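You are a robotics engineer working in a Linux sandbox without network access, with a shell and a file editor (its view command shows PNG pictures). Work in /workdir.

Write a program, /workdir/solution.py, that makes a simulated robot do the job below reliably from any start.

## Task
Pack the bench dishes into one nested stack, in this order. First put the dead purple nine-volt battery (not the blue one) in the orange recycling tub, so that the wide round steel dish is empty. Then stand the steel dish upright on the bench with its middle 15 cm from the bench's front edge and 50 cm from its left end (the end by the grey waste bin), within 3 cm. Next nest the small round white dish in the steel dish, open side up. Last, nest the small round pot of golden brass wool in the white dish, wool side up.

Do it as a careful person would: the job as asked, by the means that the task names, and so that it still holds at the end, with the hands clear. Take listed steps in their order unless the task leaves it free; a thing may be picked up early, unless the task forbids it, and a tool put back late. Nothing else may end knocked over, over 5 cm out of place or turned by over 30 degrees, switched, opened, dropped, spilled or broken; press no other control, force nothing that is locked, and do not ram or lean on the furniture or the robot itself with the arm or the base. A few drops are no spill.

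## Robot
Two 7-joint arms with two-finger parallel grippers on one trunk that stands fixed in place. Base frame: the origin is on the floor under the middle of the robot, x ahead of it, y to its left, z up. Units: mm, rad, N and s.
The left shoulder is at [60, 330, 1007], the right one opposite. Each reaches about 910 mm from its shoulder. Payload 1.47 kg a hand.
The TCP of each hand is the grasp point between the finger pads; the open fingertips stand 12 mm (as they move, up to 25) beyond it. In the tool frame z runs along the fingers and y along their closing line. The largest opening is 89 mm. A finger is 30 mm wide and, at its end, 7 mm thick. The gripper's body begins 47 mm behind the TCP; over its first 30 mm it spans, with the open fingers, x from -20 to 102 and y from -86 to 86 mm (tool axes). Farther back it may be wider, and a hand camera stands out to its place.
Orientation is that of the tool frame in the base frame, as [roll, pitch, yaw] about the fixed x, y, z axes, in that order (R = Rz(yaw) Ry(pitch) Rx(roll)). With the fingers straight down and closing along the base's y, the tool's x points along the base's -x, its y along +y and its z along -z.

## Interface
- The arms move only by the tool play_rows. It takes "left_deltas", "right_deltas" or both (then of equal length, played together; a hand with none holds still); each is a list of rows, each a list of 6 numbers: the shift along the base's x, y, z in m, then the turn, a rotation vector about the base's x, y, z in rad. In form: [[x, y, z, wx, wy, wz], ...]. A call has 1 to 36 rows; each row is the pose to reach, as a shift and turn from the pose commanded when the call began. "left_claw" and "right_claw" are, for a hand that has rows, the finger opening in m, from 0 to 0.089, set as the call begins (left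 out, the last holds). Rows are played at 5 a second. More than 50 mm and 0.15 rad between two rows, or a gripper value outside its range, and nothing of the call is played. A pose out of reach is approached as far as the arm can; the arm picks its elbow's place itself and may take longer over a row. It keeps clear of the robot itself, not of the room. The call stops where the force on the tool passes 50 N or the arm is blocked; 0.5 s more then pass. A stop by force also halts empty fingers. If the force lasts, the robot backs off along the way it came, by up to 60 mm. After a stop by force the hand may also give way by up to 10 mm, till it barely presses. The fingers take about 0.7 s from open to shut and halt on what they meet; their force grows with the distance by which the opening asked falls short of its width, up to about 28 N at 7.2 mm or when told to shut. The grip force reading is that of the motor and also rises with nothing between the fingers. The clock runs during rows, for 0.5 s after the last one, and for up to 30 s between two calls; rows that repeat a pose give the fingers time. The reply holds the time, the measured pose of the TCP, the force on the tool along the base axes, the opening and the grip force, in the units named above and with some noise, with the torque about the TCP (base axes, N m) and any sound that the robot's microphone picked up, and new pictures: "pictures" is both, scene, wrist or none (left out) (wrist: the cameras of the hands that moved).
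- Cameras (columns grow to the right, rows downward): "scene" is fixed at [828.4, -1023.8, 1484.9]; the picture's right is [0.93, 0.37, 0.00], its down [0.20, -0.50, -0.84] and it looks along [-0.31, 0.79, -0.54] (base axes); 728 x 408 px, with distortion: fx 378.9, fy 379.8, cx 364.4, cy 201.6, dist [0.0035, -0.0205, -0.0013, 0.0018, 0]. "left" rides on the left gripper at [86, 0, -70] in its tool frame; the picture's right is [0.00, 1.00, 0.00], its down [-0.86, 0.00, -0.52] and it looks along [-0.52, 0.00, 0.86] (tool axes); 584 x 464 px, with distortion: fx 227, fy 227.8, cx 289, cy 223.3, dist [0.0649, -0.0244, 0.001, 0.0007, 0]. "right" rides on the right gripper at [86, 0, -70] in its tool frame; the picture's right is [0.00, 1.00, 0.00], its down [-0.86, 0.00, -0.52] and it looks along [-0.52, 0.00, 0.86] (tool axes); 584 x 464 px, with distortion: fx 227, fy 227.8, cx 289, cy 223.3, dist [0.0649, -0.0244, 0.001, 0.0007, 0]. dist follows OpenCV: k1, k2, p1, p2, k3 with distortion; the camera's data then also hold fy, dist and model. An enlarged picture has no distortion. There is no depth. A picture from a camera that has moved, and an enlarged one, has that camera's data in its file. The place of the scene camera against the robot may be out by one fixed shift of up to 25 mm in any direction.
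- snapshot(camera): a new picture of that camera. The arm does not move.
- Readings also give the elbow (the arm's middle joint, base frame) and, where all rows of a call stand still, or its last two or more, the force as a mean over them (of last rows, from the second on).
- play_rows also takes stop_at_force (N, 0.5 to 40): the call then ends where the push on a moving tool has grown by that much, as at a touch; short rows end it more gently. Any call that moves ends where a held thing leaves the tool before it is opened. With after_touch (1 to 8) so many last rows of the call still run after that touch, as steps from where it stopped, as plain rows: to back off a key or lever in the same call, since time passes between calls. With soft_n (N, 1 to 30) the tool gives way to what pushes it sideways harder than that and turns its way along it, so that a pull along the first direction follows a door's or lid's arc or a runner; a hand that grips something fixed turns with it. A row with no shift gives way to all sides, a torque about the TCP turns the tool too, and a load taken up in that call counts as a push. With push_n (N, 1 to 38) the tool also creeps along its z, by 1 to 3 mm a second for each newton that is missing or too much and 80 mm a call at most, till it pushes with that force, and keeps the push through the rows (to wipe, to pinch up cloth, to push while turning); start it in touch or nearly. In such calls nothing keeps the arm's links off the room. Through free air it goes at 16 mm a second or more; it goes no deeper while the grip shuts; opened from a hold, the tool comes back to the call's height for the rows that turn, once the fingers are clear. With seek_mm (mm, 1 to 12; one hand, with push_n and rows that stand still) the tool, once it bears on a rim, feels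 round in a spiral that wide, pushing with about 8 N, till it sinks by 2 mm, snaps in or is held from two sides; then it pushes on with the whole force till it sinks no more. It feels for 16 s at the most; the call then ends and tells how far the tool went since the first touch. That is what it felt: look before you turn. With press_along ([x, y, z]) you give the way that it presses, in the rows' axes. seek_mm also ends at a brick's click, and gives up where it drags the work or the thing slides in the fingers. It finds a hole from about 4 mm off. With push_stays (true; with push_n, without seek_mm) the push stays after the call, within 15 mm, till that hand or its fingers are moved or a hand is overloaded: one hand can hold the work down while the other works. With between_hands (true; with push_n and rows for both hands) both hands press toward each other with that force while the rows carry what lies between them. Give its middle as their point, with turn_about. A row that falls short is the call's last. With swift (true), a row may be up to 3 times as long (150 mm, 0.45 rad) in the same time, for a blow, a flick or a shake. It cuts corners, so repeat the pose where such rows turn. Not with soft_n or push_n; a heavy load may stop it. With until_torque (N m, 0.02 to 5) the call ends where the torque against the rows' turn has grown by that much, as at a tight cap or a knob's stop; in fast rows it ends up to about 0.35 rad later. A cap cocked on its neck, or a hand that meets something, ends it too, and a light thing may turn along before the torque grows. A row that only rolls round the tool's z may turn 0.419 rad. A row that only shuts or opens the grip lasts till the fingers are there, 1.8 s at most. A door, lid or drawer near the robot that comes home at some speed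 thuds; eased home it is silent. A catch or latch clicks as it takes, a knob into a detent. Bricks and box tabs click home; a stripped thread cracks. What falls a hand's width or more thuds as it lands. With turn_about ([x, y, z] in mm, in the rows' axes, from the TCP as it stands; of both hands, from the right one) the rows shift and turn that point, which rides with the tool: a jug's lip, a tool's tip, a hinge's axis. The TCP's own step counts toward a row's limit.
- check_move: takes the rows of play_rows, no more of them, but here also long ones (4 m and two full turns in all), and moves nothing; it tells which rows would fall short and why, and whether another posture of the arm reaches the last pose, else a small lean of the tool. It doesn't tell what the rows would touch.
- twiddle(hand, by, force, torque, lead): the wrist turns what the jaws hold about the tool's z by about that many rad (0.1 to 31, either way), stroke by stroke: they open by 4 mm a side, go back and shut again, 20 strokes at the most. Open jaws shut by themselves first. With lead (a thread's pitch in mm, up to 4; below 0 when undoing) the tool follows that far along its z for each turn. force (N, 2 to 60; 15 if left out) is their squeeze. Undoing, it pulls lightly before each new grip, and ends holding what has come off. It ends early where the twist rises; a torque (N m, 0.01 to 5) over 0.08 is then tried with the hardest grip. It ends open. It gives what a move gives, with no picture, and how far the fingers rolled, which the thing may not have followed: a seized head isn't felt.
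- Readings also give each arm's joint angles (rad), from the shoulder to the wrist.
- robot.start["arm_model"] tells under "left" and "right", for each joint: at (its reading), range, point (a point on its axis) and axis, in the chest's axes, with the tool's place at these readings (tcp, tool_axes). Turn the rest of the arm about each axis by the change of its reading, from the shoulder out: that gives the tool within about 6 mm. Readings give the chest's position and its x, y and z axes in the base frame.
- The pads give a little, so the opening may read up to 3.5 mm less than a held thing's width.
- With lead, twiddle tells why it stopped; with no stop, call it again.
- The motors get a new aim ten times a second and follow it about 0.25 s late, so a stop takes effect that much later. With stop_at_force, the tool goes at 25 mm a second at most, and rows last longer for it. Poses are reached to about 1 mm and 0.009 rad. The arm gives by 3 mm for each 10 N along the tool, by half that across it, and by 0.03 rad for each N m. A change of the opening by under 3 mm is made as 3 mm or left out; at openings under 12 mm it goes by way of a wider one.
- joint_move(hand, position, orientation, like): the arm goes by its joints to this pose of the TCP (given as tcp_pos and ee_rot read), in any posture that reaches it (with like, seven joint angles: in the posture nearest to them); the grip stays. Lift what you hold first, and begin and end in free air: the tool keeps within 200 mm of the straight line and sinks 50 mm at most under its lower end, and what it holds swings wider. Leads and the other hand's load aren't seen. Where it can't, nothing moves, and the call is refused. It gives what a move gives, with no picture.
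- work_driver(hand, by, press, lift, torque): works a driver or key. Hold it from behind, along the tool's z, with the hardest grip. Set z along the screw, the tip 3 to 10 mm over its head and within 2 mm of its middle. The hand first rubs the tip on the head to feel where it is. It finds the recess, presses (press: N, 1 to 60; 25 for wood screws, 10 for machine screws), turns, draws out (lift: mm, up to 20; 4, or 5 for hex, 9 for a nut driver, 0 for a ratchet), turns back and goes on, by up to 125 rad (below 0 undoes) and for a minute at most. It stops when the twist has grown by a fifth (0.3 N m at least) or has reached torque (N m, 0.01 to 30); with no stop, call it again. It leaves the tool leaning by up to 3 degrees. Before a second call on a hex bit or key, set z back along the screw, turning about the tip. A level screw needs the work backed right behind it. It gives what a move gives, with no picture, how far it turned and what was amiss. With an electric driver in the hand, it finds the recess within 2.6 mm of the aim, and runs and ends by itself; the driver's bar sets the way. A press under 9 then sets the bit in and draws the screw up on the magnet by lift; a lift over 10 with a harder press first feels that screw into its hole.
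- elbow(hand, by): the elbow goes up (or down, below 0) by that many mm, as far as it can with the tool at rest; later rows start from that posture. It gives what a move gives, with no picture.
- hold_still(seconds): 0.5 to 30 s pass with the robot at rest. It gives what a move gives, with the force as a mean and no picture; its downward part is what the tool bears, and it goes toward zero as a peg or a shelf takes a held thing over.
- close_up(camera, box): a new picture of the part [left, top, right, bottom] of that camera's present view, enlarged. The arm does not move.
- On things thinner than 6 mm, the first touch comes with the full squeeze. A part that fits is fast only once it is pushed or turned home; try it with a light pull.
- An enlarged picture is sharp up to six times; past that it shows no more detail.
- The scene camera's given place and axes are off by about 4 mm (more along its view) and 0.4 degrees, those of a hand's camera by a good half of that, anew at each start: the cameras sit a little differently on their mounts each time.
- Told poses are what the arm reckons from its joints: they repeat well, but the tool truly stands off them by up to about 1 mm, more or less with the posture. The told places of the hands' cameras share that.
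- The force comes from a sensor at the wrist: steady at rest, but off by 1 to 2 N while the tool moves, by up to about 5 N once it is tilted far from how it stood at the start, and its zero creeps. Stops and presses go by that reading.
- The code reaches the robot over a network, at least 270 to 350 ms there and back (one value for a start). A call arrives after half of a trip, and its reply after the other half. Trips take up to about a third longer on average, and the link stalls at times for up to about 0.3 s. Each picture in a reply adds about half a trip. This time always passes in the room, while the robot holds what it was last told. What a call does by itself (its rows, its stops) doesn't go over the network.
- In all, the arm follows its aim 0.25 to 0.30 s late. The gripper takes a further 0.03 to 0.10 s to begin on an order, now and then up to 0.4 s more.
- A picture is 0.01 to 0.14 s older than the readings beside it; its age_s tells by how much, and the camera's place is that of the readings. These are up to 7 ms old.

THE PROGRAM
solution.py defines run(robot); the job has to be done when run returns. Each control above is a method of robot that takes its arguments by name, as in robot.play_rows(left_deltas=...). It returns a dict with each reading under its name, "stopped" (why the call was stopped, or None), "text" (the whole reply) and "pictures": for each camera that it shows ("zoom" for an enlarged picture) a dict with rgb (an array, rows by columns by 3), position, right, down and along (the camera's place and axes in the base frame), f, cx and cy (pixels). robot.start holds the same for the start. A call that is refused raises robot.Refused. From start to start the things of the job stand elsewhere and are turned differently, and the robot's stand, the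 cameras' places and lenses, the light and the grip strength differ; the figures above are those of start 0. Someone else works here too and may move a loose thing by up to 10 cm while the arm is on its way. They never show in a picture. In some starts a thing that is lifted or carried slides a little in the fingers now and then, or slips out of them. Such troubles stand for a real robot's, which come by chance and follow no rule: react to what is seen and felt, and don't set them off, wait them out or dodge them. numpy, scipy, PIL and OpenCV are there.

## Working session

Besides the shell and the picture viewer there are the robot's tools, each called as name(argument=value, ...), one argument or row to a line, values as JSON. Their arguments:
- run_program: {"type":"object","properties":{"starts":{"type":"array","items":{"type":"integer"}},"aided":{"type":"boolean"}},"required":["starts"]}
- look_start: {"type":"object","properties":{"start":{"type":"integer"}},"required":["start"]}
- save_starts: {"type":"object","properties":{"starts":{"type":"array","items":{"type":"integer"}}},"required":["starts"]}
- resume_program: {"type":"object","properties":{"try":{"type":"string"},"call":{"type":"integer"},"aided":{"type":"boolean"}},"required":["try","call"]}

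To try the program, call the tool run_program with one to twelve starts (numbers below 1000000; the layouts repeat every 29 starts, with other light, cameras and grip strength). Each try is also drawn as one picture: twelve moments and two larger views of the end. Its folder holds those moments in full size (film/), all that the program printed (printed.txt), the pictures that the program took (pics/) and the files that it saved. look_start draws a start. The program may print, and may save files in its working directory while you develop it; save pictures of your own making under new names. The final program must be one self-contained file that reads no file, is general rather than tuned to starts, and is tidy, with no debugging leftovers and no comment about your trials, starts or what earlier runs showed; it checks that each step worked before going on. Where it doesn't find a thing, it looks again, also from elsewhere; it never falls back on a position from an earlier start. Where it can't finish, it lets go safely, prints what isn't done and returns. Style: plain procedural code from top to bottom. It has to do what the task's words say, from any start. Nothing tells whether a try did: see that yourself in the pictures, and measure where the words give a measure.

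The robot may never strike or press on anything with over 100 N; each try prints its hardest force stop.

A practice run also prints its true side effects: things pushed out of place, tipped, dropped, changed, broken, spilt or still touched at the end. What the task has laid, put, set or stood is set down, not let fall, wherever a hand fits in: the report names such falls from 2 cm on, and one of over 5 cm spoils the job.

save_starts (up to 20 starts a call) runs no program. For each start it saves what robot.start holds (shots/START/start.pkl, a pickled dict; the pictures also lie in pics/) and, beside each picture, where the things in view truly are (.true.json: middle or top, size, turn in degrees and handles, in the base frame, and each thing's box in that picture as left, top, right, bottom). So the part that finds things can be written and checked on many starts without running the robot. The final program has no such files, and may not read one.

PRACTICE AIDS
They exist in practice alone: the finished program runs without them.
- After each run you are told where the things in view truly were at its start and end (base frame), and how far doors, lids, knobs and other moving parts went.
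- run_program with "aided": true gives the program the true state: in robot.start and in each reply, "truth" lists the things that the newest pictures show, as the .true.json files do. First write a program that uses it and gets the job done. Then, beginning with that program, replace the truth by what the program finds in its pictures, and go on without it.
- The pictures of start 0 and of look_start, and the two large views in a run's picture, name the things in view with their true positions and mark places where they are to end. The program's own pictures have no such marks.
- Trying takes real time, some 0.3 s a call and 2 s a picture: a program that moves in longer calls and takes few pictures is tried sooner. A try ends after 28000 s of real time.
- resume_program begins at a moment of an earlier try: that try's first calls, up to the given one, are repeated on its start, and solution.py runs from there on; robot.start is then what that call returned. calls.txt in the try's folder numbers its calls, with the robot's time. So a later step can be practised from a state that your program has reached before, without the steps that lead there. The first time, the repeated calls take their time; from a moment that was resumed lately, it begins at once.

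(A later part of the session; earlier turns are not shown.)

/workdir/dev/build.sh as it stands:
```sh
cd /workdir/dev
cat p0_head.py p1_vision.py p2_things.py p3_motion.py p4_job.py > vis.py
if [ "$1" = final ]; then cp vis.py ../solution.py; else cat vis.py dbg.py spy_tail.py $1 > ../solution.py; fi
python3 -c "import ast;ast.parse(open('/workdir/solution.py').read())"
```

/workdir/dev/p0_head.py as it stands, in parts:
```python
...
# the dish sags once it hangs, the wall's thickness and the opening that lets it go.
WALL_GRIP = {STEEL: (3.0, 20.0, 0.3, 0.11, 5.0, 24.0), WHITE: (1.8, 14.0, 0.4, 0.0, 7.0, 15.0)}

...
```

```bash
cd /workdir/dev; cat p2_things.py
```

```text
# ---------------------------------------------------------------- finding the things
# A thing is a dict: name, size, top (the middle of its top outline), yaw and tilt.

def tilted(tilt):
    """The turn that tips the vertical by this level vector (direction times angle)."""
    return Rotation.from_rotvec([-tilt[1], tilt[0], 0.0])


def attitude(thing):
    return tilted(thing["tilt"]) * Rotation.from_euler("z", thing["yaw"])


def outline(size, count=72):
    """Points round a circle or a rectangle with round corners, and the outward directions there."""
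    half, corner = np.array(size[:2]) / 2, size[2]
    points = unit(np.arange(count) * 2 * np.pi / count).T
    points = points * half / np.abs(points).max(axis=1, keepdims=True)
    inner = np.clip(points, corner - half, half - corner)
    outward = (points - inner) / np.linalg.norm(points - inner, axis=1, keepdims=True)
    return np.c_[inner + corner * outward, np.zeros(count)], np.c_[outward, np.zeros(count)]


def fit_outline(views, guess, free=False):
    """Fit a thing's outline to the edges near a guess; if free, its height and a round thing's tilt may change too."""
    ring, outward = outline(guess["size"])
    start = np.r_[guess["top"], guess["yaw"], guess["tilt"]]
    stiffness = 3.0 if free and guess["name"] in (WHITE, POT) else 300.0
    pose, weight = start, np.array([0.02, 0.02, 0.1 if free else 3.0, 0.5, stiffness, stiffness])

    def posed(p):
        return dict(guess, top=p[:3], yaw=p[3], tilt=p[4:])

    def misses(p):
        turn = attitude(posed(p)).as_matrix()
        return np.concatenate([(((on_plane(view, pixels, p[:3], turn[:, 2]) - p[:3]) @ turn - ring[spokes])
                                * outward[spokes]).sum(axis=1) for view, spokes, pixels in edges])

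    def residuals(p):
        miss = misses(p)
        return np.r_[miss / (1 + (miss / (0.3 * window)) ** 2) ** 0.35, (p - start) * weight]

    for window in (12.0, 8.0, 5.0, 3.5, 2.5) if free else (6.0, 4.0, 2.5):
        offsets = np.arange(-window - 1.5, window + 1.6, 0.5)
        points = pose[:3] + (ring[:, None] + outward[:, None] * offsets[:, None]) @ attitude(posed(pose)).as_matrix().T
        edges, shown_count = [], 0
        for view in views:
            colour, shown = sample(view, points)
            level = colour @ np.float32(EDGE[guess["name"]])
            fall = level[:, :-6] - level[:, 6:]
            best = (fall * (1 - 0.3 * (offsets[3:-3] / window) ** 2)).argmax(axis=1)
            spokes = np.flatnonzero(shown.all(axis=1))
            shown_count += len(spokes)
            spokes = spokes[fall[spokes, best[spokes]] > 0.06]
            if len(spokes):
                edges.append((view, spokes, project(view, points[spokes, best[spokes] + 3])[0]))
        if sum(len(spokes) for _, spokes, _ in edges) < 15:
            return dict(guess, score=0.0)
        pose = least_squares(residuals, pose, x_scale=[1, 1, 1, 0.02, 0.02, 0.02], max_nfev=12).x
    return dict(posed(pose), score=np.sum(np.abs(misses(pose)) < 1.2) / max(shown_count, 30 * len(views)))


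def has_right_colour(view, thing):
    """Whether what lies just inside the outline looks like the thing."""
    shares = np.linspace(*((0.15, 0.75) if thing["name"] == POT else (0.7, 0.92)), 10)
    colour, shown = sample(view, thing["top"] + attitude(thing).apply(outline(thing["size"])[0])[:, None] * shares[:, None])
    steps = np.abs(np.diff(colour[..., 0], axis=0))[shown[1:] & shown[:-1]]
    if len(steps) < 150:
        return False
    (bright, red, blue), rough = np.median(colour[shown], axis=0), steps.mean()
    return {BATTERY: -0.15 < red < 0.5 and blue > 0.45 and red + blue > 0.52,
            TUB: red > 0.2 and blue < 0.0,
            STEEL: -0.35 < red < 0.05 and 0.12 < blue < 0.6 and bright < 0.0,
            WHITE: -0.35 < red < 0.05 and 0.12 < blue < 0.6 and bright > -0.7,
            POT: abs(red) < 0.2 and blue < -0.12 and bright < -0.1 and rough > 0.045}[thing["name"]]


def guesses(views, name, size, z, area):
    """The two places at this height where edges best follow the thing's outline."""
    step = 2.0
    points = grid(area, z, step)
    along_x, along_y, cover = np.zeros((3,) + points.shape[:2], np.float32)
    for view in views:
        colour, shown = sample(view, points)
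        slope_x, slope_y = np.gradient(cv2.GaussianBlur(colour @ np.float32(EDGE[name]), (0, 0), 1.0))
        shown = shrink(shown, 5)
        along_x += shown * slope_x / np.maximum(np.hypot(slope_x, slope_y), 0.04)
        along_y += shown * slope_y / np.maximum(np.hypot(slope_x, slope_y), 0.04)
        cover += shown
    yaws = np.arange(0, np.pi, 8.0 / size[0]) if size[0] > size[1] else [0.0]
    half, scores = int(np.hypot(size[0], size[1]) / 2 / step) + 1, []
    for yaw in yaws:
        ring, outward = (Rotation.from_euler("z", yaw).apply(part) for part in outline(size, 200))
        kernels = np.zeros((2 * half + 1, 2 * half + 1, 3), np.float32)
        np.add.at(kernels, tuple(np.round(ring[:, :2] / step + half).astype(int).T), (UP - outward) / 200)
        sums = [cv2.filter2D(image, -1, kernels[..., i], borderType=cv2.BORDER_CONSTANT)
                for i, image in enumerate((along_x, along_y, cover))]
        scores.append((sums[0] + sums[1]) / np.maximum(sums[2], 0.6 * min(len(views), 2)))
    score, best_yaw, found = np.max(scores, axis=0), np.argmax(scores, axis=0), []
    while len(found) < 2 and score.max() > 0.25:
        row, col = np.unravel_index(score.argmax(), score.shape)
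        found.append(dict(name=name, size=size, top=points[row, col], yaw=yaws[best_yaw[row, col]], tilt=np.zeros(2),
                          score=score[row, col]))
        cv2.circle(score, (int(col), int(row)), int(0.25 * size[0] / step) + 2, 0, -1)
    return found


def find(views, name, area):
    """The thing as the views show it within the area, or None. Standing level is tried before leaning."""
    def likely(things):
        return sorted((thing for thing in things if any(has_right_colour(view, thing) for view in views)),
                      key=lambda thing: -thing["score"])

    def places_at(stands):
        return likely(guess for size, stand in product(SIZES[name], stands)
                      for guess in guesses(views, name, size, BENCH_Z + stand + size[3], area))[:5]

    places = places_at(STANDS[name])
    found = likely(fit_outline(views, guess) for guess in places)[:1]
    if len(views) > 1 and not (found and found[0]["score"] > 0.8):
        tilts = [np.zeros(2)] + ([0.45 * unit(i * np.pi / 3) for i in range(6)] if name in (WHITE, POT) else [])
        leaning = likely(fit_outline(views, dict(guess, tilt=tilt), free=True)
                         for guess, tilt in product(places + places_at([STANDS[name][-1] + 14.0]), tilts))
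        if leaning and leaning[0]["score"] > max(0.75, found[0]["score"] + 0.12 if found else 0.0):
            found = leaning
    return found[0] if found and found[0]["score"] > LEAST_SCORE[name] else None


def stands_there(view, thing, slack):
    now = fit_outline([view], thing)
    return now["score"] > 0.4 and apart(now["top"], thing["top"]) < slack


def has_moved(view, thing):
    """Whether the view shows the thing at another place than where it was seen."""
    if stands_there(view, thing, 14.0):
        return False
    now = find([view], thing["name"], around(thing["top"], 160.0))
    return now is not None and apart(now["top"], thing["top"]) > 14.0
```

```bash
cd /workdir/dev; cat p3_motion.py; cat p4_job.py
```

```text
# ---------------------------------------------------------------- moving

def orient(heading, lean=(0.0, 0.0)):
    """Fingers down, the camera's side toward the heading, the fingers pointing out by the lean vector."""
    return tilted(-np.asarray(lean)) * Rotation.from_euler("xz", [np.pi, heading])


def heading_and_lean(turn):
    fingers = turn.apply(UP)
    level = np.hypot(fingers[0], fingers[1])
    lean = fingers[:2] / max(level, 1e-9) * np.arctan2(level, -fingers[2])
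    camera_side = (tilted(lean) * turn).apply([1.0, 0.0, 0.0])
    return np.arctan2(camera_side[1], camera_side[0]), lean


def bearing(hand, point):
    return np.arctan2(point[1] - SHOULDER[hand][1], point[0] - SHOULDER[hand][0])


def in_reach(hand, tcp, turn, spare=10.0):
    """Whether the wrist stays within the arm's length and the last joint within its range."""
    fingers = turn.apply(UP)
    wrist = tcp - 247.0 * fingers - SHOULDER[hand]
    along = wrist @ fingers
    stretch = np.hypot(along, np.linalg.norm(wrist - along * fingers) - 76.0)
    return 230.0 < stretch < 648.0 - spare and abs(wrap(heading_and_lean(turn)[0] - bearing(hand, tcp))) < 2.4


def hand_pose(hand):
    return np.array(readings[hand + "_tcp_pos"], float), Rotation.from_euler("xyz", readings[hand + "_ee_rot"])


def play(robot, hand, rows, opening=None, look=False, **options):
    if opening is not None:
        options[hand + "_claw"] = float(opening) / 1000
    if look:
        options["pictures"] = "wrist"
    reply = robot.play_rows(**{hand + "_deltas": [[float(v) for v in row] for row in rows]}, **options)
    readings.update(reply, pictures=reply.get("pictures") or {})


def move(robot, hand, tcp, turn=None, speed=160.0, opening=None, look=False, touch=None):
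    """Move in a straight line; with touch (N) stop at a contact. Tells whether the hand arrived."""
    turn = hand_pose(hand)[1] if turn is None else turn
    while True:
        start, start_turn = hand_pose(hand)
        (heading, lean), (end_heading, end_lean) = heading_and_lean(start_turn), heading_and_lean(turn)
        # The heading goes the way round that keeps the last joint off its limits.
        wound = bearing(hand, start) + readings[hand + "_joint angles"][6] * (1 if hand == "left" else -1)
        heading = wound + wrap(heading - wound)
        end_heading = bearing(hand, tcp) + wrap(end_heading - bearing(hand, tcp))
        swing = abs(end_heading - heading) + np.linalg.norm(end_lean - lean)
        count = max(1, int(np.ceil(max(5 * np.linalg.norm(tcp - start) / speed, swing / 0.135))))
        steps = np.ones(count) if touch else np.r_[0.5, np.ones(count - 1), 0.5]
        shares = (np.cumsum(steps) / steps.sum())[:34]
        last = len(steps) <= 34
        rows = [np.r_[(tcp - start) * share / 1000,
                      (orient(heading + (end_heading - heading) * share, lean + (end_lean - lean) * share)
                       * start_turn.inv()).as_rotvec()] for share in shares]
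        play(robot, hand, rows + rows[-1:], opening, look and last, **({"stop_at_force": touch} if touch else {}))
        now, now_turn = hand_pose(hand)
        if readings["stopped"] or np.linalg.norm(now - start - 1000 * rows[-1][:3]) > 8:
            return False
        if last:
            return (now_turn * turn.inv()).magnitude() < 0.08


def set_grip(robot, hand, opening, look=False):
    play(robot, hand, [np.zeros(6)] * 4, opening, look)


def view_now(robot, hand):
    """The picture that came with the last move, or else a new one."""
    if hand not in readings["pictures"]:
        readings.update(robot.snapshot(camera=hand))
    return make_view(readings, hand)


def viewpoint(hand, target, height, side=0.0, swing=0.0):
    """A reachable pose with the camera over the target or beside it, or else nearer and looking out at it."""
    outward = bearing(hand, target)
    for back in np.arange(0.0, 400.0, 10.0):
        turn = orient(outward + swing, 0.3 * unit(outward + swing) + np.arctan2(back, height) * unit(outward))
        camera = np.r_[target[:2] - back * unit(outward) + side * unit(outward + swing + np.pi / 2), BENCH_Z + height]
        tcp = camera - turn.apply([86.0, 0.0, -70.0])
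        if in_reach(hand, tcp, turn, spare=25.0):
            break
    return tcp, turn


def look(robot, hand, target, height, side=0.0, swing=0.0):
    move(robot, hand, *viewpoint(hand, target, height, side, swing), speed=200.0, look=True)
    return view_now(robot, hand)


def park(robot, hand):
    move(robot, hand, *viewpoint(hand, HOME[hand], 370.0), speed=200.0)


# ---------------------------------------------------------------- looking

def survey(robot, hand):
    """Look over the hand's side of the bench, calibrate its camera and note roughly where its things are."""
    views = [look(robot, hand, HOME[hand], 370.0)]
    for side in (-60.0, 60.0):
        views += [look(robot, hand, HOME[hand], 260.0, side, swing) for swing in (-1.5, 0.0, 1.5)]
        if calibrate(views):
            break
    for name in {name for step in STEPS if step[2] == hand for name in step[:2] if name} - set(seen):
        thing = find(views, name, WORK_AREA)
        if thing:
            seen[name] = thing
    return views


def measure_spot(robot, views):
    """Find the steel dish's spot in the views, looking along the bench's edges where they don't suffice."""
    for shift in ((-60.0, 80.0), (-60.0, -120.0), (40.0, 180.0)):
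        spot = find_stack_spot(views)
        if spot is not None:
            return spot
        views = views + [look(robot, "left", HOME["left"] + shift, 340.0)]
    return find_stack_spot(views)


def look_around(robot, hand, name):
    """Search the bench within the hand's reach, place by place."""
    for ahead, aside in product((0.0, 120.0), (0.0, -200.0, 200.0)):
        target = HOME[hand] + (ahead, aside)
        thing = find([look(robot, hand, target, 300.0, side) for side in (60.0, -60.0)], name, WORK_AREA)
        if thing:
            return thing
    return None


def locate(robot, hand, names):
    """Measure each thing afresh in two views from above it. Gives the name of one that isn't found, or None."""
    views, target = [], None
    for name in names:
        rough, reach = seen.get(name), 55.0 if name in (TUB, BATTERY) else 90.0
        for attempt, swing in enumerate((0.0, 0.8, -0.8, 0.0, 1.5, -1.5)):
            if rough is None or attempt == 3:
                rough = look_around(robot, hand, name) or rough
                if rough is None:
                    return name
            if attempt or target is None or apart(rough["top"], target) > 40:
                target = rough["top"]
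                views = [look(robot, hand, target, 235.0, side, swing) for side in (reach, -reach)]
            thing = find(views, name, around(target, 190.0))
            if thing and apart(thing["top"], target) < 60:
                seen[name] = thing
                break
            rough = thing or rough
        else:
            return name
    return None


# ---------------------------------------------------------------- planning a carry

def surface(thing):
    """Points on a thing's rim and wall."""
    ring, outward = outline(thing["size"], 48)
    wall = TAPER.get(thing["name"], 0.0) * outward + thing["size"][3] * UP
    return thing["top"] + attitude(thing).apply(np.concatenate([ring - share * wall for share in np.linspace(0, 1, 4)]))


def crowding(tcp, turn, opening, points):
    """By how many mm the hand comes nearer to the points than is comfortable."""
    x, y, z = turn.inv().apply(points - tcp).T
    along, outer = finger_profile(opening)
    fingers = np.max([np.abs(x) - 15, opening / 2 - np.abs(y), np.abs(y) - np.interp(z, along, outer), z - along[-1]], axis=0)
    body = np.max([np.abs(x - 45) - 65, np.abs(y) - 86, z + 47], axis=0)
    return max(0.0, 9.0 - np.minimum(fingers, body).min())


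def grips(hand, thing):
    """Ways to hold a thing that stands level, from the middle of its top: a dish by its wall, others across."""
    name, size, outward = thing["name"], thing["size"], bearing(hand, thing["top"])
    found = []
    if name in (STEEL, WHITE):
        inset, depth, lean, sag, width, release = WALL_GRIP[name]
        for swing, side in product(np.arange(-7, 9) * np.pi / 8, (-1, 1)):
            inward = unit(outward + swing)
            turn = orient(outward + swing + side * np.pi / 2, lean * inward)
            tcp = np.r_[(inset - size[2]) * inward, 0.0] + turn.apply(UP) * (depth - tip_length(width))
            found.append(dict(tcp=tcp, turn=turn, held_turn=tilted(-sag * inward) * turn, width=width, opening=34.0,
                              release=release, cost=0.5 * abs(swing) + 0.1 * (side + 1)))
        return found
    if name == POT:
        depth, ways = 12.0, [(outward + i * np.pi / 8, 64.0) for i in range(-5, 6)]
    else:
        depth, ways = min(22.0, size[3] - 7.0), [(thing["yaw"] + i * np.pi / 2, size[(i + 1) % 2]) for i in range(4)]
    for (heading, width), lean, spare in product(ways, (0.0, 0.15, 0.3, 0.45), (22.0, 12.0)):
        turn = orient(heading, lean * unit(heading) * np.sign(np.cos(heading - outward)))
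        tcp = -depth * UP - turn.apply(UP) * tip_length(width)
        found.append(dict(tcp=tcp, turn=turn, held_turn=turn, width=width, opening=width + spare,
                          release=width + 5.0, cost=0.5 * abs(wrap(heading - outward)) + abs(lean - 0.15) + 5.0 / spare))
    return found


def backed_off(tcp, turn):
    """The place straight back along the fingers at which their tips are above all the things."""
    fingers = turn.apply(UP)
    return tcp - fingers * (25.0 + max(BENCH_Z + 72.0 - tcp[2], 10.0) / -fingers[2])


def plan_carry(hand, thing, goal, failed):
    """The best grip, the pose in which to set the thing down with its top at the goal, and the height to carry it at."""
    others = [other for other in seen.values() if other is not thing]
    points = np.concatenate([surface(other) for other in others])
    radius = np.hypot(*thing["size"][:2]) / 2 if thing["name"] == BATTERY else thing["size"][2]
    way = np.linspace(thing["top"], goal, 40)[:, None, :2]
    passed = [surface(other) for other in others
              if other["size"][0] > thing["size"][0] or apart(other["top"], thing["top"]) > radius]
    passed = [wall[:, 2].max() for wall in passed if np.linalg.norm(wall[:, :2] - way, axis=2).min() < radius + 10]
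    foot = max(passed, default=BENCH_Z) + 20.0
    rise, drop = foot - surface(thing)[:, 2].min(), foot + thing["size"][3] - goal[2]

    def usable(tcp, turn, lift):
        return all(in_reach(hand, place, turn) for place in (tcp, tcp + lift * UP, backed_off(tcp, turn)))

    tilt, options, best = tilted(thing["tilt"]), [], None
    for grip in grips(hand, thing):
        tcp, turn = thing["top"] + tilt.apply(grip["tcp"]), tilt * grip["turn"]
        if usable(tcp, turn, rise):
            repeats = sum((other.inv() * turn).magnitude() < 0.2 for other in failed)
            options.append((grip["cost"] + 0.2 * crowding(tcp, turn, grip["opening"], points) + 0.4 * repeats, grip, tcp, turn))
    options.sort(key=lambda option: option[0])
    for (cost, grip, tcp, turn), spin in product(options[:30], np.arange(-11, 13) * np.pi / 12):
        spun = Rotation.from_euler("z", spin)
        end_tcp, end_turn = goal + spun.apply(grip["tcp"]), spun * grip["held_turn"]
        if usable(end_tcp, end_turn, drop):
            cost += (0.2 * crowding(end_tcp, end_turn, grip["release"], points) + 0.25 * abs(spin)
                     + 0.1 * abs(wrap(heading_and_lean(end_turn)[0] - bearing(hand, goal))))
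            if best is None or cost < best["cost"]:
                best = dict(grip, cost=cost, tcp=tcp, turn=turn, rise=rise, drop=drop, end_tcp=end_tcp, end_turn=end_turn,
                            held_turn=tilt * grip["held_turn"])
    return best


# ---------------------------------------------------------------- carrying

def holding(hand):
    return (readings[hand + "_width"] > 1.2 and readings[hand + "_grasp_force"] > 5.0
            and "left the tool" not in (readings["stopped"] or ""))


def let_go(robot, hand, opening):
    """Open the fingers and draw them out along their length."""
    set_grip(robot, hand, opening)
    tcp, turn = hand_pose(hand)
    move(robot, hand, backed_off(tcp, turn), turn, speed=60.0)


def pick_up(robot, hand, thing, plan):
    """Close the fingers on the thing, provided that it still stands where it was seen."""
    if not move(robot, hand, backed_off(plan["tcp"], plan["turn"]), plan["turn"], opening=plan["opening"], look=True):
        return False
    if not stands_there(view_now(robot, hand), thing, 5.0):
        return False
    move(robot, hand, plan["tcp"], plan["turn"], speed=25.0, touch=5.0)
    if np.linalg.norm(hand_pose(hand)[0] - plan["tcp"]) < 5.0:
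        set_grip(robot, hand, 0.0, look=thing["name"] != BATTERY)
        if (abs(readings[hand + "_width"] - plan["width"]) < 3.7
                and (thing["name"] == BATTERY or stands_there(view_now(robot, hand), thing, 9.0))):
            return True
    let_go(robot, hand, plan["opening"])
    return False


def lower(robot, hand, tcp, turn, lowest_tips):
    """Lower what is held until it bears. Tells whether it came down about as far as planned."""
    tips = tcp + turn.apply(UP) * tip_length(readings[hand + "_width"])
    move(robot, hand, tcp - UP * min(25.0, tips[2] - lowest_tips), turn, speed=20.0, touch=3.0)
    return hand_pose(hand)[0][2] < tcp[2] + 18.0


def carry(robot, hand, thing, plan, holder):
    """Bring the gripped thing to its goal and set it down; if the goal has moved or is blocked, put it back."""
    lifted, above = plan["tcp"] + plan["rise"] * UP, plan["end_tcp"] + plan["drop"] * UP
    landmark = {TUB: TUB, STEEL: STEEL, WHITE: STEEL}.get(holder)
    placed = (move(robot, hand, lifted, plan["held_turn"], speed=60.0) and holding(hand)
              and move(robot, hand, above, plan["end_turn"], speed=110.0, look=bool(landmark)) and holding(hand)
              and not (landmark and has_moved(view_now(robot, hand), seen[landmark]))
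              and lower(robot, hand, plan["end_tcp"], plan["end_turn"], BENCH_Z + (16.0 if holder == TUB else 4.0)))
    if not placed and holding(hand):
        tcp = hand_pose(hand)[0]
        for place, turn in ((np.r_[tcp[:2], max(tcp[2], above[2])], None), (lifted, plan["held_turn"])):
            if holding(hand):
                move(robot, hand, place, turn, speed=80.0)
        if holding(hand):
            lower(robot, hand, plan["tcp"], plan["held_turn"], BENCH_Z + 4.0)
    tcp, turn = hand_pose(hand)
    thing["top"] = tcp + (turn * plan["held_turn"].inv()).apply(thing["top"] - plan["tcp"])
    let_go(robot, hand, plan["release"])


# ---------------------------------------------------------------- the job

def goal_of(name, holder, spot):
    """Where the middle of the thing's top is to end."""
    if holder is None:
        return np.r_[spot, BENCH_Z + seen[name]["size"][3]]
    return seen[holder]["top"] + UP * (FLOOR[holder] - seen[holder]["size"][3] + seen[name]["size"][3])


def in_place(name, holder, spot):
    thing = seen[name]
    miss = thing["top"] - goal_of(name, holder, spot)
    if name == BATTERY:
        return all(np.abs(attitude(seen[TUB]).inv().apply(miss)) < np.r_[np.array(seen[TUB]["size"][:2]) / 2, 12.0])
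    return (np.hypot(miss[0], miss[1]) < {STEEL: 15.0, WHITE: 15.0, POT: 9.0}[name]
            and abs(miss[2]) < 7.0 and np.hypot(*thing["tilt"]) < 0.15)


def do_steps(robot, spot, checked):
    """Work at the first step that isn't seen to hold, until all do. Gives what stands in the way, or None."""
    tries, failed = dict.fromkeys(SIZES, 0), {name: [] for name in SIZES}
    active = "left"
    for _ in range(2 * MOST_TRIES * len(STEPS)):
        open_steps = [step for step in STEPS if step[0] not in checked or not in_place(*step[:2], spot)]
        if not open_steps:
            return None
        name, holder, hand = open_steps[0]
        checked -= {step[0] for step in STEPS[STEPS.index(open_steps[0]):]}
        if hand != active:
            park(robot, active)
            active = hand
        missing = locate(robot, hand, [other for other in (STEEL if name == POT else None, holder, name) if other])
        if missing:
            return f"the {missing} wasn't found"
        if not all(in_place(*step[:2], spot) for step in STEPS if step[0] in checked):
            continue
        if in_place(name, holder, spot):
            checked.add(name)
            continue
        tries[name] += 1
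        if tries[name] > MOST_TRIES:
            return f"the {name} didn't come to its place in {MOST_TRIES} tries"
        plan = plan_carry(hand, seen[name], goal_of(name, holder, spot), failed[name])
        if plan is None:
            return f"the {name} or its goal is out of reach"
        if pick_up(robot, hand, seen[name], plan):
            carry(robot, hand, seen[name], plan, holder)
        else:
            failed[name].append(plan["turn"])
    return "the things didn't stay in their places"


def do_job(robot, checked):
    """Gives what kept the job from being finished, or None."""
    park(robot, "right")
    spot = measure_spot(robot, survey(robot, "left"))
    if spot is None:
        return "the bench's edges weren't found"
    park(robot, "left")
    survey(robot, "right")
    park(robot, "right")
    return do_steps(robot, spot, checked)


def withdraw(robot, hand):
    """Set down whatever the hand still holds, and take the hand away."""
    if holding(hand):
        tcp, turn = hand_pose(hand)
        move(robot, hand, np.r_[tcp[:2], BENCH_Z + 28.0], turn, speed=20.0, touch=3.0)
        let_go(robot, hand, min(readings[hand + "_width"] + 8.0, 88.0))
    park(robot, hand)


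def run(robot):
    readings.update(robot.start, stopped=None)
    seen.clear()
    checked = set()
    try:
        trouble = do_job(robot, checked)
    except robot.Refused as refusal:
        trouble = f"a call was refused ({refusal})"
    for hand in ("left", "right"):
        try:
            withdraw(robot, hand)
        except robot.Refused as refusal:
            print(f"The {hand} hand couldn't be taken away ({refusal}).")
    if trouble:
        print(f"Stopped because {trouble}. Not done:")
        for name, holder, _ in STEPS:
            if name not in checked:
                print(f"- the {name} " + (f"in the {holder}" if holder else "on its spot"))
    else:
        print("Done: the battery is in the tub, and the three dishes stand nested on their spot.")
```

```bash
cd /workdir; ls runs | tail -20; cat dev/dbg.py dev/spy_tail.py; ls runs/010_start* | head -40
```

```text
007_start1
007_start14
007_start16
007_start20
007_start24
007_start4
007_start7
007_start9
008_start0
008_start1
008_start16
009_start1
009_start14
009_start16
009_start20
009_start24
009_start7
010_start16
010_start20
010_start7
import pickle as _pk
_LOG=open('log.txt','w'); _N=[0]
def log(*a): print(*a,file=_LOG,flush=True)
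class Spy:
    def __init__(s,r): s._r=r; s.start=r.start; s.Refused=r.Refused; s.last={}; s._rec(r.start)
    def _rec(s,r):
        if r.get('pictures'):
            _N[0]+=1
            d={k:v for k,v in r.items() if k not in('arm_model','text')}
            d['pictures']={c:dict(p,rgb=cv2.imencode('.png',np.asarray(p['rgb']))[1]) for c,p in r['pictures'].items()}
            d['fix']={h:v.copy() for h,v in camera_fix.items()}
            _pk.dump(d,open('rec_%03d.pkl'%_N[0],'wb'))
        for t in r.get('truth') or []:
            n=t['name']
            if n in ('parts dish','oil dish','brass wool pot','battery recycling tub','nine volt battery'):
                c=t['centre']
                if n=='nine volt battery' and c[2]==924 and c[0] in (710,760,810) and c[1] in (-15,35,85): continue
                if s.last.get(n)!=t: log('        true',n,c,t['yaw'],t['tilt'])
                s.last[n]=t
    def __getattr__(s,n):
        f=getattr(s._r,n)
        def g(**k):
            r=f(**k)
            if n=='play_rows':
                h='left' if 'left_deltas' in k else 'right'
                log(f"t{r['clock']} {h} n{len(k[h+'_deltas'])} at",r[h+'_tcp_pos'],'F',r[h+'_force'],'w',r[h+'_width'],'g',r[h+'_grasp_force'],'j7',r[h+'_joint angles'][6],(r['stopped'] or '')[:70],('pic %d'%(_N[0]+1)) if r.get('pictures') else '')
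            s._rec(r); return r
        return g

_run=run
def _wrap(n,fmt):
    f=globals()[n]
    def g(*a,**k):
        r=f(*a,**k); log('  ##',n,fmt(a,k,r)); return r
    globals()[n]=g
def _t(t): return None if t is None else '%s top %s yaw %d tilt %s h%d s%.2f'%(t['name'],np.round(t['top'],1),np.degrees(t['yaw']),np.round(t['tilt'],2),t['size'][3],t['score'])
_wrap('find',lambda a,k,r:(a[1],len(a[0]),_t(r)))
_wrap('stands_there',lambda a,k,r:(r,_t(fit_outline([a[0]],a[1])),np.round(a[1]['top'],1)))
_wrap('has_moved',lambda a,k,r:r)
_wrap('calibrate',lambda a,k,r:(r,np.round(camera_fix[a[0][0]['hand']]*[1,1,1,57,57,57],2)))
_wrap('find_stack_spot',lambda a,k,r:r)
_wrap('plan_carry',lambda a,k,r:r and {k:(np.round(np.r_[heading_and_lean(v)],2).tolist() if isinstance(v,Rotation) else np.round(v,1).tolist()) for k,v in r.items()})
_wrap('pick_up',lambda a,k,r:r)
_wrap('lower',lambda a,k,r:(r,round(hand_pose(a[1])[0][2]-a[2][2],1)))
_EV=[]
_pu=pick_up
def pick_up(robot,hand,thing,plan):
    r=_pu(robot,hand,thing,plan); _EV.append(thing['name'][:3]+('+' if r else '-')); return r
def run(robot):
    _run(Spy(robot)); print(' '.join(_EV),'t=%d'%readings['clock'],'pics',_N[0])
runs/010_start16:
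calls.txt
film
film.png
log.txt
pics
printed.txt
rec_001.pkl
rec_002.pkl
rec_003.pkl
rec_004.pkl
rec_005.pkl
rec_006.pkl
rec_007.pkl
rec_008.pkl
rec_009.pkl
rec_010.pkl
rec_011.pkl
rec_012.pkl
rec_013.pkl
rec_014.pkl
rec_015.pkl
rec_016.pkl
rec_017.pkl
rec_018.pkl
rec_019.pkl
rec_020.pkl
rec_021.pkl
rec_022.pkl
rec_023.pkl
rec_024.pkl
rec_025.pkl
rec_026.pkl
rec_027.pkl
rec_028.pkl
rec_029.pkl
rec_030.pkl
rec_031.pkl
rec_032.pkl
rec_033.pkl
```

```bash
cd /workdir; d=$(ls -d runs/010_* | head -1); echo $d; sed -n 1,200p $d/log.txt | cut -c1-220 | head -130
```

```text
runs/010_start16
        true nine volt battery [590.0, 160.0, 938.0] -90.0 0
        true battery recycling tub [671.0, 336.0, 930.0] 67.0 0
        true parts dish [590.0, 160.0, 921.0] -90.0 0
        true oil dish [544.0, -316.0, 916.0] 74.0 0
        true brass wool pot [587.0, -536.0, 913.0] 153.0 0
t6.3 right n28 at [548.6, -329.7, 1177.9] F [-0.1, 0.2, 0.3] w 88.7 g 0.0 j7 0.061  
t12.6 left n27 at [549.3, 286.0, 1178.3] F [0.0, 0.0, -0.3] w 88.7 g 0.0 j7 0.014  pic 2
t17.0 left n17 at [550.8, 343.2, 1067.1] F [0.0, 0.2, 0.0] w 88.7 g 0.0 j7 -1.819  pic 3
t21.4 left n17 at [543.9, 225.1, 1068.2] F [0.1, 0.1, -0.3] w 88.7 g 0.2 j7 0.154  pic 4
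t25.8 left n17 at [659.3, 209.5, 1067.5] F [-0.2, 0.1, -0.1] w 88.7 g 0.0 j7 1.719  pic 5
  ## calibrate (True, array([-0.48, -1.6 , -2.55, -0.2 , -0.2 , -0.22]))
  ## find ('orange tub', 4, 'orange tub top [671.7 337.2 960.2] yaw 66 tilt [0. 0.] h60 s0.90')
  ## find ('purple battery', 4, 'purple battery top [589.7 161.8 957.9] yaw 89 tilt [0. 0.] h44 s0.93')
  ## find ('steel dish', 4, 'steel dish top [589.3 160.7 941.1] yaw -11 tilt [ 0. -0.] h41 s0.96')
  ## find_stack_spot [594.74485852 -26.90219456]
t34.7 left n17 at [548.1, 285.6, 1177.9] F [0.1, -0.1, 0.2] w 88.7 g 0.0 j7 0.0  
t36.1 right n3 at [548.6, -329.8, 1177.8] F [-0.2, 0.1, 0.4] w 88.7 g 0.1 j7 0.059  pic 6
t40.5 right n17 at [545.8, -273.1, 1067.4] F [-0.2, 0.0, 0.2] w 88.7 g 0.0 j7 1.799  pic 7
t44.9 right n17 at [548.5, -390.8, 1067.8] F [-0.3, 0.4, 0.3] w 88.7 g 0.0 j7 -0.052  pic 8
t49.3 right n17 at [665.4, -395.4, 1068.1] F [-0.3, 0.1, 0.1] w 88.7 g 0.1 j7 -1.831  pic 9
  ## calibrate (True, array([-0.84,  3.65,  1.82, -0.09, -0.09, -0.17]))
  ## find ('white dish', 4, 'white dish top [ 544.2 -316.1  929.9] yaw 11 tilt [ 0. -0.] h30 s1.00')
  ## find ('brass wool pot', 4, 'brass wool pot top [ 586.2 -536.9  926.1] yaw 0 tilt [0. 0.] h26 s0.95')
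t55.0 right n17 at [548.5, -329.4, 1177.4] F [0.0, 0.2, 0.3] w 88.7 g 0.0 j7 0.077  
t57.2 left n7 at [609.3, 392.2, 1042.6] F [0.0, -0.1, -0.2] w 88.7 g 0.1 j7 -0.141  pic 10
t59.2 left n5 at [610.7, 281.1, 1042.9] F [-0.4, 0.2, -0.3] w 88.7 g 0.1 j7 0.133  pic 11
  ## find ('orange tub', 2, 'orange tub top [670.8 336.9 960.5] yaw 66 tilt [0. 0.] h60 s0.90')
t61.7 left n6 at [548.1, 233.0, 1042.7] F [0.2, -0.2, -0.2] w 88.7 g 0.1 j7 -0.15  pic 12
t63.7 left n5 at [514.5, 127.9, 1043.0] F [0.0, 0.3, -0.6] w 88.7 g 0.1 j7 0.12  pic 13
  ## find ('purple battery', 2, 'purple battery top [589.7 160.7 958.1] yaw 89 tilt [0. 0.] h44 s1.00')
  ## plan_carry {'tcp': [586.0, 160.8, 960.6], 'turn': [-0.01, 0.15, -0.0], 'held_turn': [-0.01, 0.15, -0.0], 'width': 26.0, 'opening': 48.0, 'release': 31.0, 'cost': 0.6, 'rise': 66.5, 'drop': 76.0, 'end_tcp': [667.3, 3
t66.7 left n6 at [580.7, 161.0, 996.1] F [0.1, 0.1, -0.3] w 48.4 g 0.1 j7 0.354  pic 14
  ## stands_there (True, 'purple battery top [589.2 160.7 958.2] yaw 89 tilt [ 0. -0.] h44 s0.67', array([589.7, 160.7, 958.1]))
t69.5 left n9 at [585.5, 160.6, 960.8] F [-0.1, 0.0, 0.1] w 48.4 g 0.0 j7 0.367  
t71.5 left n4 at [585.6, 160.6, 960.8] F [0.1, 0.0, 0.1] w 26.4 g 28.2 j7 0.367  
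        true nine volt battery [590.0, 160.0, 938.0] -90.0 0
  ## pick_up True
STAGE purple battery 1
t74.0 left n8 at [586.2, 160.3, 1027.1] F [-0.2, 0.4, -1.0] w 26.4 g 28.3 j7 0.351  
        true nine volt battery [591.0, 160.0, 1005.0] -90.0 0
t76.4 left n8 at [565.8, 35.6, 1039.9] F [0.4, -0.1, -0.6] w 26.4 g 28.4 j7 1.609  
        true nine volt battery [586.0, 35.0, 1028.0] -90.0 46
t81.2 left n4 at [566.0, 36.4, 944.4] F [0.3, 0.6, -0.4] w 26.4 g 28.1 j7 2.011  
        true nine volt battery [586.0, 36.0, 932.0] -90.0 46
t83.4 left n4 at [566.6, 36.5, 945.3] F [0.6, -0.4, -0.5] w 59.5 g 0.1 j7 2.009  
        true nine volt battery [575.0, 42.0, 909.0] -95.0 90
t85.0 left n4 at [566.0, 36.7, 1005.2] F [0.2, -0.2, -0.7] w 59.5 g 0.0 j7 1.756  
t88.1 left n11 at [609.1, 390.8, 1042.6] F [0.1, -0.2, -0.3] w 59.5 g 0.0 j7 -0.131  pic 15
t90.1 left n5 at [610.2, 281.4, 1042.9] F [-0.2, 0.3, -0.2] w 59.5 g 0.0 j7 0.126  pic 16
  ## find ('orange tub', 2, 'orange tub top [670.9 336.8 960.4] yaw 66 tilt [0. 0.] h60 s0.90')
t93.0 left n8 at [539.8, 114.0, 1042.2] F [0.2, 0.0, -0.1] w 59.5 g 0.2 j7 -0.14  pic 17
t95.0 left n5 at [485.3, 19.5, 1042.8] F [-0.2, 0.1, -0.1] w 59.5 g 0.0 j7 0.133  pic 18
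  ## find ('purple battery', 2, 'purple battery top [577.   42.8 918.9] yaw 174 tilt [-0. -0.] h17 s0.89')
  ## plan_carry {'tcp': [577.0, 42.8, 933.8], 'turn': [-0.1, 0.0, 0.0], 'held_turn': [-0.1, 0.0, 0.0], 'width': 26.0, 'opening': 38.0, 'release': 31.0, 'cost': 2.0, 'rise': 78.5, 'drop': 76.0, 'end_tcp': [670.9, 336.8, 9
t98.3 left n8 at [577.1, 42.4, 996.9] F [0.0, 0.4, -0.6] w 38.4 g 0.0 j7 0.389  pic 19
  ## stands_there (True, 'purple battery top [577.9  42.8 919.1] yaw 174 tilt [ 0. -0.] h17 s0.76', array([577. ,  42.8, 918.9]))
t102.2 left n14 at [577.3, 42.9, 934.2] F [-0.2, -0.1, -0.4] w 38.4 g 0.0 j7 0.401  
t104.0 left n4 at [577.3, 42.9, 934.2] F [-0.6, 0.0, 0.0] w 26.4 g 28.4 j7 0.401  
        true nine volt battery [575.0, 43.0, 909.0] -96.0 90
  ## pick_up True
t106.6 left n9 at [577.0, 43.0, 1012.4] F [-0.4, 0.2, -0.6] w 26.4 g 28.1 j7 0.405  
        true nine volt battery [575.0, 43.0, 987.0] -96.0 90
t110.8 left n17 at [671.0, 336.9, 1012.3] F [-0.3, 0.2, -0.6] w 26.4 g 28.1 j7 -0.401  pic 20
        true nine volt battery [669.0, 337.0, 987.0] -110.0 90
  ## stands_there (True, 'orange tub top [664.4 339.9 960.6] yaw 67 tilt [-0.  0.] h60 s0.66', array([670.9, 336.8, 960.4]))
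  ## has_moved False
t115.7 left n19 at [670.9, 336.4, 939.9] F [0.0, 0.2, -0.8] w 26.4 g 28.0 j7 -0.414  
        true nine volt battery [670.0, 337.0, 915.0] -111.0 90
  ## lower (np.True_, np.float64(3.6))
t117.5 left n4 at [671.0, 336.4, 940.2] F [0.1, 0.2, -0.4] w 30.4 g 0.0 j7 -0.414  
        true nine volt battery [669.0, 337.0, 913.0] -111.0 90
t119.8 left n7 at [670.5, 336.5, 997.4] F [-0.1, 0.2, -0.2] w 30.4 g 0.0 j7 -0.408  
t122.0 left n7 at [608.5, 391.7, 1042.6] F [-0.2, 0.5, 0.0] w 30.4 g 0.1 j7 -0.134  pic 21
t124.0 left n5 at [610.2, 280.0, 1042.8] F [-0.2, 0.3, -0.4] w 30.4 g 0.0 j7 0.129  pic 22
  ## find ('orange tub', 2, 'orange tub top [670.7 336.8 960.6] yaw 66 tilt [0. 0.] h60 s0.89')
  ## find ('purple battery', 2, 'purple battery top [670.7 336.8 919.3] yaw 158 tilt [ 0. -0.] h17 s0.77')
t127.2 left n6 at [558.7, 265.4, 1042.5] F [-0.1, 0.5, -0.4] w 30.4 g 0.0 j7 -0.225  pic 23
t129.6 left n7 at [503.3, 93.8, 1042.7] F [0.2, 0.4, -0.6] w 30.4 g 0.0 j7 0.218  pic 24
  ## find ('steel dish', 2, 'steel dish top [590.  161.2 941.5] yaw -8 tilt [-0.  0.] h41 s0.87')
  ## plan_carry {'tcp': [520.5, 183.3, 945.8], 'turn': [-1.88, 0.29, -0.09], 'held_turn': [-1.88, 0.39, -0.13], 'width': 5.0, 'opening': 34.0, 'release': 24.0, 'cost': 0.1, 'rise': 19.6, 'drop': 20.0, 'end_tcp': [525.3, 
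t133.5 left n14 at [505.9, 188.5, 995.8] F [0.1, 0.0, 0.0] w 33.5 g 0.1 j7 -1.532  pic 25
  ## stands_there (True, 'steel dish top [590.9 161.1 941.5] yaw -2 tilt [-0.  0.] h41 s0.97', array([590. , 161.2, 941.5]))
t136.9 left n12 at [519.8, 183.0, 946.1] F [-0.1, 0.0, -0.4] w 33.5 g 0.1 j7 -1.545  
t139.0 left n4 at [520.1, 182.6, 946.8] F [1.4, -0.3, 1.1] w 5.6 g 27.7 j7 -1.545  pic 26
        true parts dish [589.0, 160.0, 921.0] -90.0 0
  ## stands_there (True, 'steel dish top [591.1 162.5 941.5] yaw -18 tilt [-0.  0.] h41 s0.83', array([590. , 161.2, 941.5]))
  ## pick_up True
t140.8 left n4 at [520.0, 184.3, 964.3] F [-0.2, -0.2, -3.1] w 5.6 g 28.1 j7 -1.534  
        true parts dish [591.0, 161.0, 942.0] -89.0 3
t143.9 left n11 at [525.4, -5.5, 965.8] F [0.0, -0.1, -3.7] w 5.6 g 27.4 j7 -1.038  
        true parts dish [597.0, -29.0, 945.0] -90.0 3
t146.2 left n11 at [525.9, -5.0, 944.4] F [-0.2, 0.3, -2.2] w 5.6 g 27.3 j7 -1.023 stopped in row 7 (left hand): the force on the tool changed by as much 
        true parts dish [597.0, -28.0, 923.0] -90.0 3
  ## lower (np.True_, np.float64(-1.0))
t148.0 left n4 at [525.9, -5.0, 944.4] F [0.2, 0.2, -0.3] w 23.9 g 0.0 j7 -1.023  
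        true parts dish [598.0, -28.0, 921.0] -90.0 0
t150.2 left n7 at [504.9, 1.9, 994.7] F [-0.1, 0.2, -0.5] w 23.9 g 0.0 j7 -1.054  
t153.6 left n13 at [594.2, 81.3, 1043.0] F [-0.3, 0.2, -0.2] w 23.9 g 0.2 j7 -0.197  pic 27
t156.1 left n7 at [494.5, -67.5, 1042.9] F [-0.1, 0.3, -0.4] w 23.9 g 0.0 j7 0.202  pic 28
  ## find ('steel dish', 2, 'steel dish top [598.1 -27.1 941.4] yaw 9 tilt [-0.  0.] h41 s0.88')
t159.6 left n12 at [548.7, 285.7, 1178.0] F [-0.1, -0.4, -0.1] w 23.9 g 0.1 j7 0.035  
t162.8 right n12 at [500.3, 21.6, 1042.7] F [-0.6, 0.2, 0.1] w 88.7 g 0.0 j7 0.208  pic 29
t165.2 right n7 at [589.2, -135.9, 1042.6] F [-0.5, 0.5, 0.1] w 88.7 g 0.0 j7 -0.222  pic 30
  ## find ('steel dish', 2, 'steel dish top [598.1 -28.9 941.4] yaw 9 tilt [ 0. -0.] h41 s0.83')
t167.7 right n7 at [479.4, -228.1, 1042.9] F [-0.6, 0.5, -0.2] w 88.7 g 0.0 j7 0.374  pic 31
t170.1 right n7 at [485.6, -408.0, 1043.0] F [-0.4, 0.5, 0.0] w 88.7 g 0.0 j7 -0.03  pic 32
  ## find ('white dish', 2, 'white dish top [ 543.9 -316.6  930.4] yaw 10 tilt [ 0. -0.] h30 s1.00')
  ## plan_carry {'tcp': [492.1, -318.1, 940.3], 'turn': [-1.54, 0.4, 0.01], 'held_turn': [-1.54, 0.4, 0.01], 'width': 7.0, 'opening': 34.0, 'release': 15.0, 'cost': 0.9, 'rise': 61.1, 'drop': 47.1, 'end_tcp': [546.3, -30
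t174.4 right n15 at [468.8, -317.9, 994.6] F [-0.4, 0.2, 0.2] w 34.1 g 0.0 j7 1.628  pic 33
  ## stands_there (True, 'white dish top [ 544.2 -316.2  930.4] yaw -1 tilt [ 0. -0.] h30 s1.00', array([ 543.9, -316.6,  930.4]))
t178.1 right n13 at [492.3, -318.6, 939.8] F [-0.4, 0.4, 0.2] w 34.1 g 0.1 j7 1.614  
t180.1 right n4 at [492.5, -318.6, 941.1] F [0.4, 0.6, 1.1] w 7.1 g 28.5 j7 1.614  pic 34
        true oil dish [543.0, -316.0, 916.0] 74.0 0
  ## stands_there (True, 'white dish top [ 543.8 -315.1  930.4] yaw 25 tilt [ 0. -0.] h30 s1.00', array([ 543.9, -316.6,  930.4]))
  ## pick_up True
STAGE white dish 1
t182.8 right n8 at [491.5, -318.4, 1001.0] F [-0.4, 0.3, -1.0] w 7.1 g 27.9 j7 1.613  
        true oil dish [542.0, -316.0, 975.0] 74.0 0
t185.8 right n11 at [511.3, -49.9, 1000.8] F [-0.6, 0.2, -0.6] w 7.1 g 27.9 j7 2.346  
        true oil dish [562.0, -47.0, 975.0] 74.0 0
t187.3 right n2 at [510.9, -50.9, 989.6] F [-0.6, 0.4, -0.3] w 7.1 g 28.1 j7 2.36  
        true oil dish [562.0, -48.0, 964.0] 74.0 0
t189.2 right n4 at [511.5, -50.3, 990.1] F [-0.1, 0.7, 0.9] w 34.4 g 0.5 j7 2.36  
        true oil dish [562.0, -46.0, 948.0] 85.0 27
t191.4 right n7 at [511.7, -50.3, 1039.8] F [-0.6, 0.3, 0.3] w 34.4 g 0.1 j7 2.297  
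        true oil dish [562.0, -46.0, 947.0] 86.0 32
t196.1 right n19 at [500.2, 19.8, 1043.0] F [-0.6, 0.3, 0.1] w 34.4 g 0.2 j7 0.234  pic 35
t198.5 right n7 at [589.0, -137.8, 1041.9] F [-0.8, 0.6, 0.3] w 34.4 g 0.0 j7 -0.192  pic 36
  ## find ('steel dish', 2, 'steel dish top [598.  -29.3 941.4] yaw 11 tilt [-0.  0.] h41 s0.66')
t201.0 right n7 at [465.3, -0.0, 1042.7] F [-0.6, 0.3, 0.3] w 34.4 g 0.0 j7 0.197  pic 37
```

```bash
cd /workdir/dev; grep -h -A1 "## pick_up True" ../runs/010_*/log.txt ../runs/009_*/log.txt | head -0; for d in ../runs/009_start* ../runs/010_start*; do echo $d $(grep "true parts dish" $d/log.txt | sed -n 2,6p | awk '{print $4,$5,$6,$8,"|"}'); done
sed -i 's/(3.0, 20.0, 0.3, 0.11, 5.0, 24.0)/(3.0, 20.0, 0.3, 0.08, 5.0, 24.0)/' p0_head.py; sh build.sh; grep -n WALL_GRIP p0_head.py
```

```text
../runs/009_start1 [639.0, 160.0, 922.0] 2 | [635.0, 162.0, 927.0] 8 | [643.0, -27.0, 934.0] 8 | [643.0, -26.0, 926.0] 7 | [641.0, -25.0, 921.0] 0 |
../runs/009_start14 [639.0, 210.0, 922.0] 2 | [635.0, 210.0, 927.0] 8 | [641.0, 22.0, 934.0] 6 | [642.0, 22.0, 925.0] 6 | [640.0, 23.0, 921.0] 0 |
../runs/009_start16 [590.0, 161.0, 922.0] 1 | [586.0, 162.0, 926.0] 8 | [592.0, -27.0, 933.0] 7 | [592.0, -27.0, 925.0] 6 | [590.0, -26.0, 921.0] 0 |
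../runs/009_start20
../runs/009_start24 [590.0, 110.0, 922.0] 2 | [585.0, 112.0, 926.0] 8 | [593.0, -79.0, 933.0] 7 | [594.0, -78.0, 925.0] 6 | [592.0, -78.0, 921.0] 0 |
../runs/009_start7 [639.0, 210.0, 922.0] 1 | [636.0, 211.0, 927.0] 8 | [642.0, 22.0, 934.0] 7 | [641.0, 23.0, 926.0] 6 | [639.0, 23.0, 921.0] 0 |
../runs/010_start16 [589.0, 160.0, 921.0] 0 | [591.0, 161.0, 942.0] 3 | [597.0, -29.0, 945.0] 3 | [597.0, -28.0, 923.0] 3 | [598.0, -28.0, 921.0] 0 |
../runs/010_start20 [539.0, 160.0, 921.0] 0 | [540.0, 160.0, 943.0] 2 | [548.0, -30.0, 944.0] 3 | [547.0, -29.0, 923.0] 3 | [548.0, -30.0, 921.0] 0 |
../runs/010_start7 [640.0, 209.0, 921.0] 0 | [641.0, 209.0, 943.0] 2 | [646.0, 21.0, 944.0] 3 | [646.0, 22.0, 923.0] 3 | [647.0, 22.0, 921.0] 0 |
35:WALL_GRIP = {STEEL: (3.0, 20.0, 0.3, 0.08, 5.0, 24.0), WHITE: (1.8, 14.0, 0.4, 0.0, 7.0, 15.0)}
```

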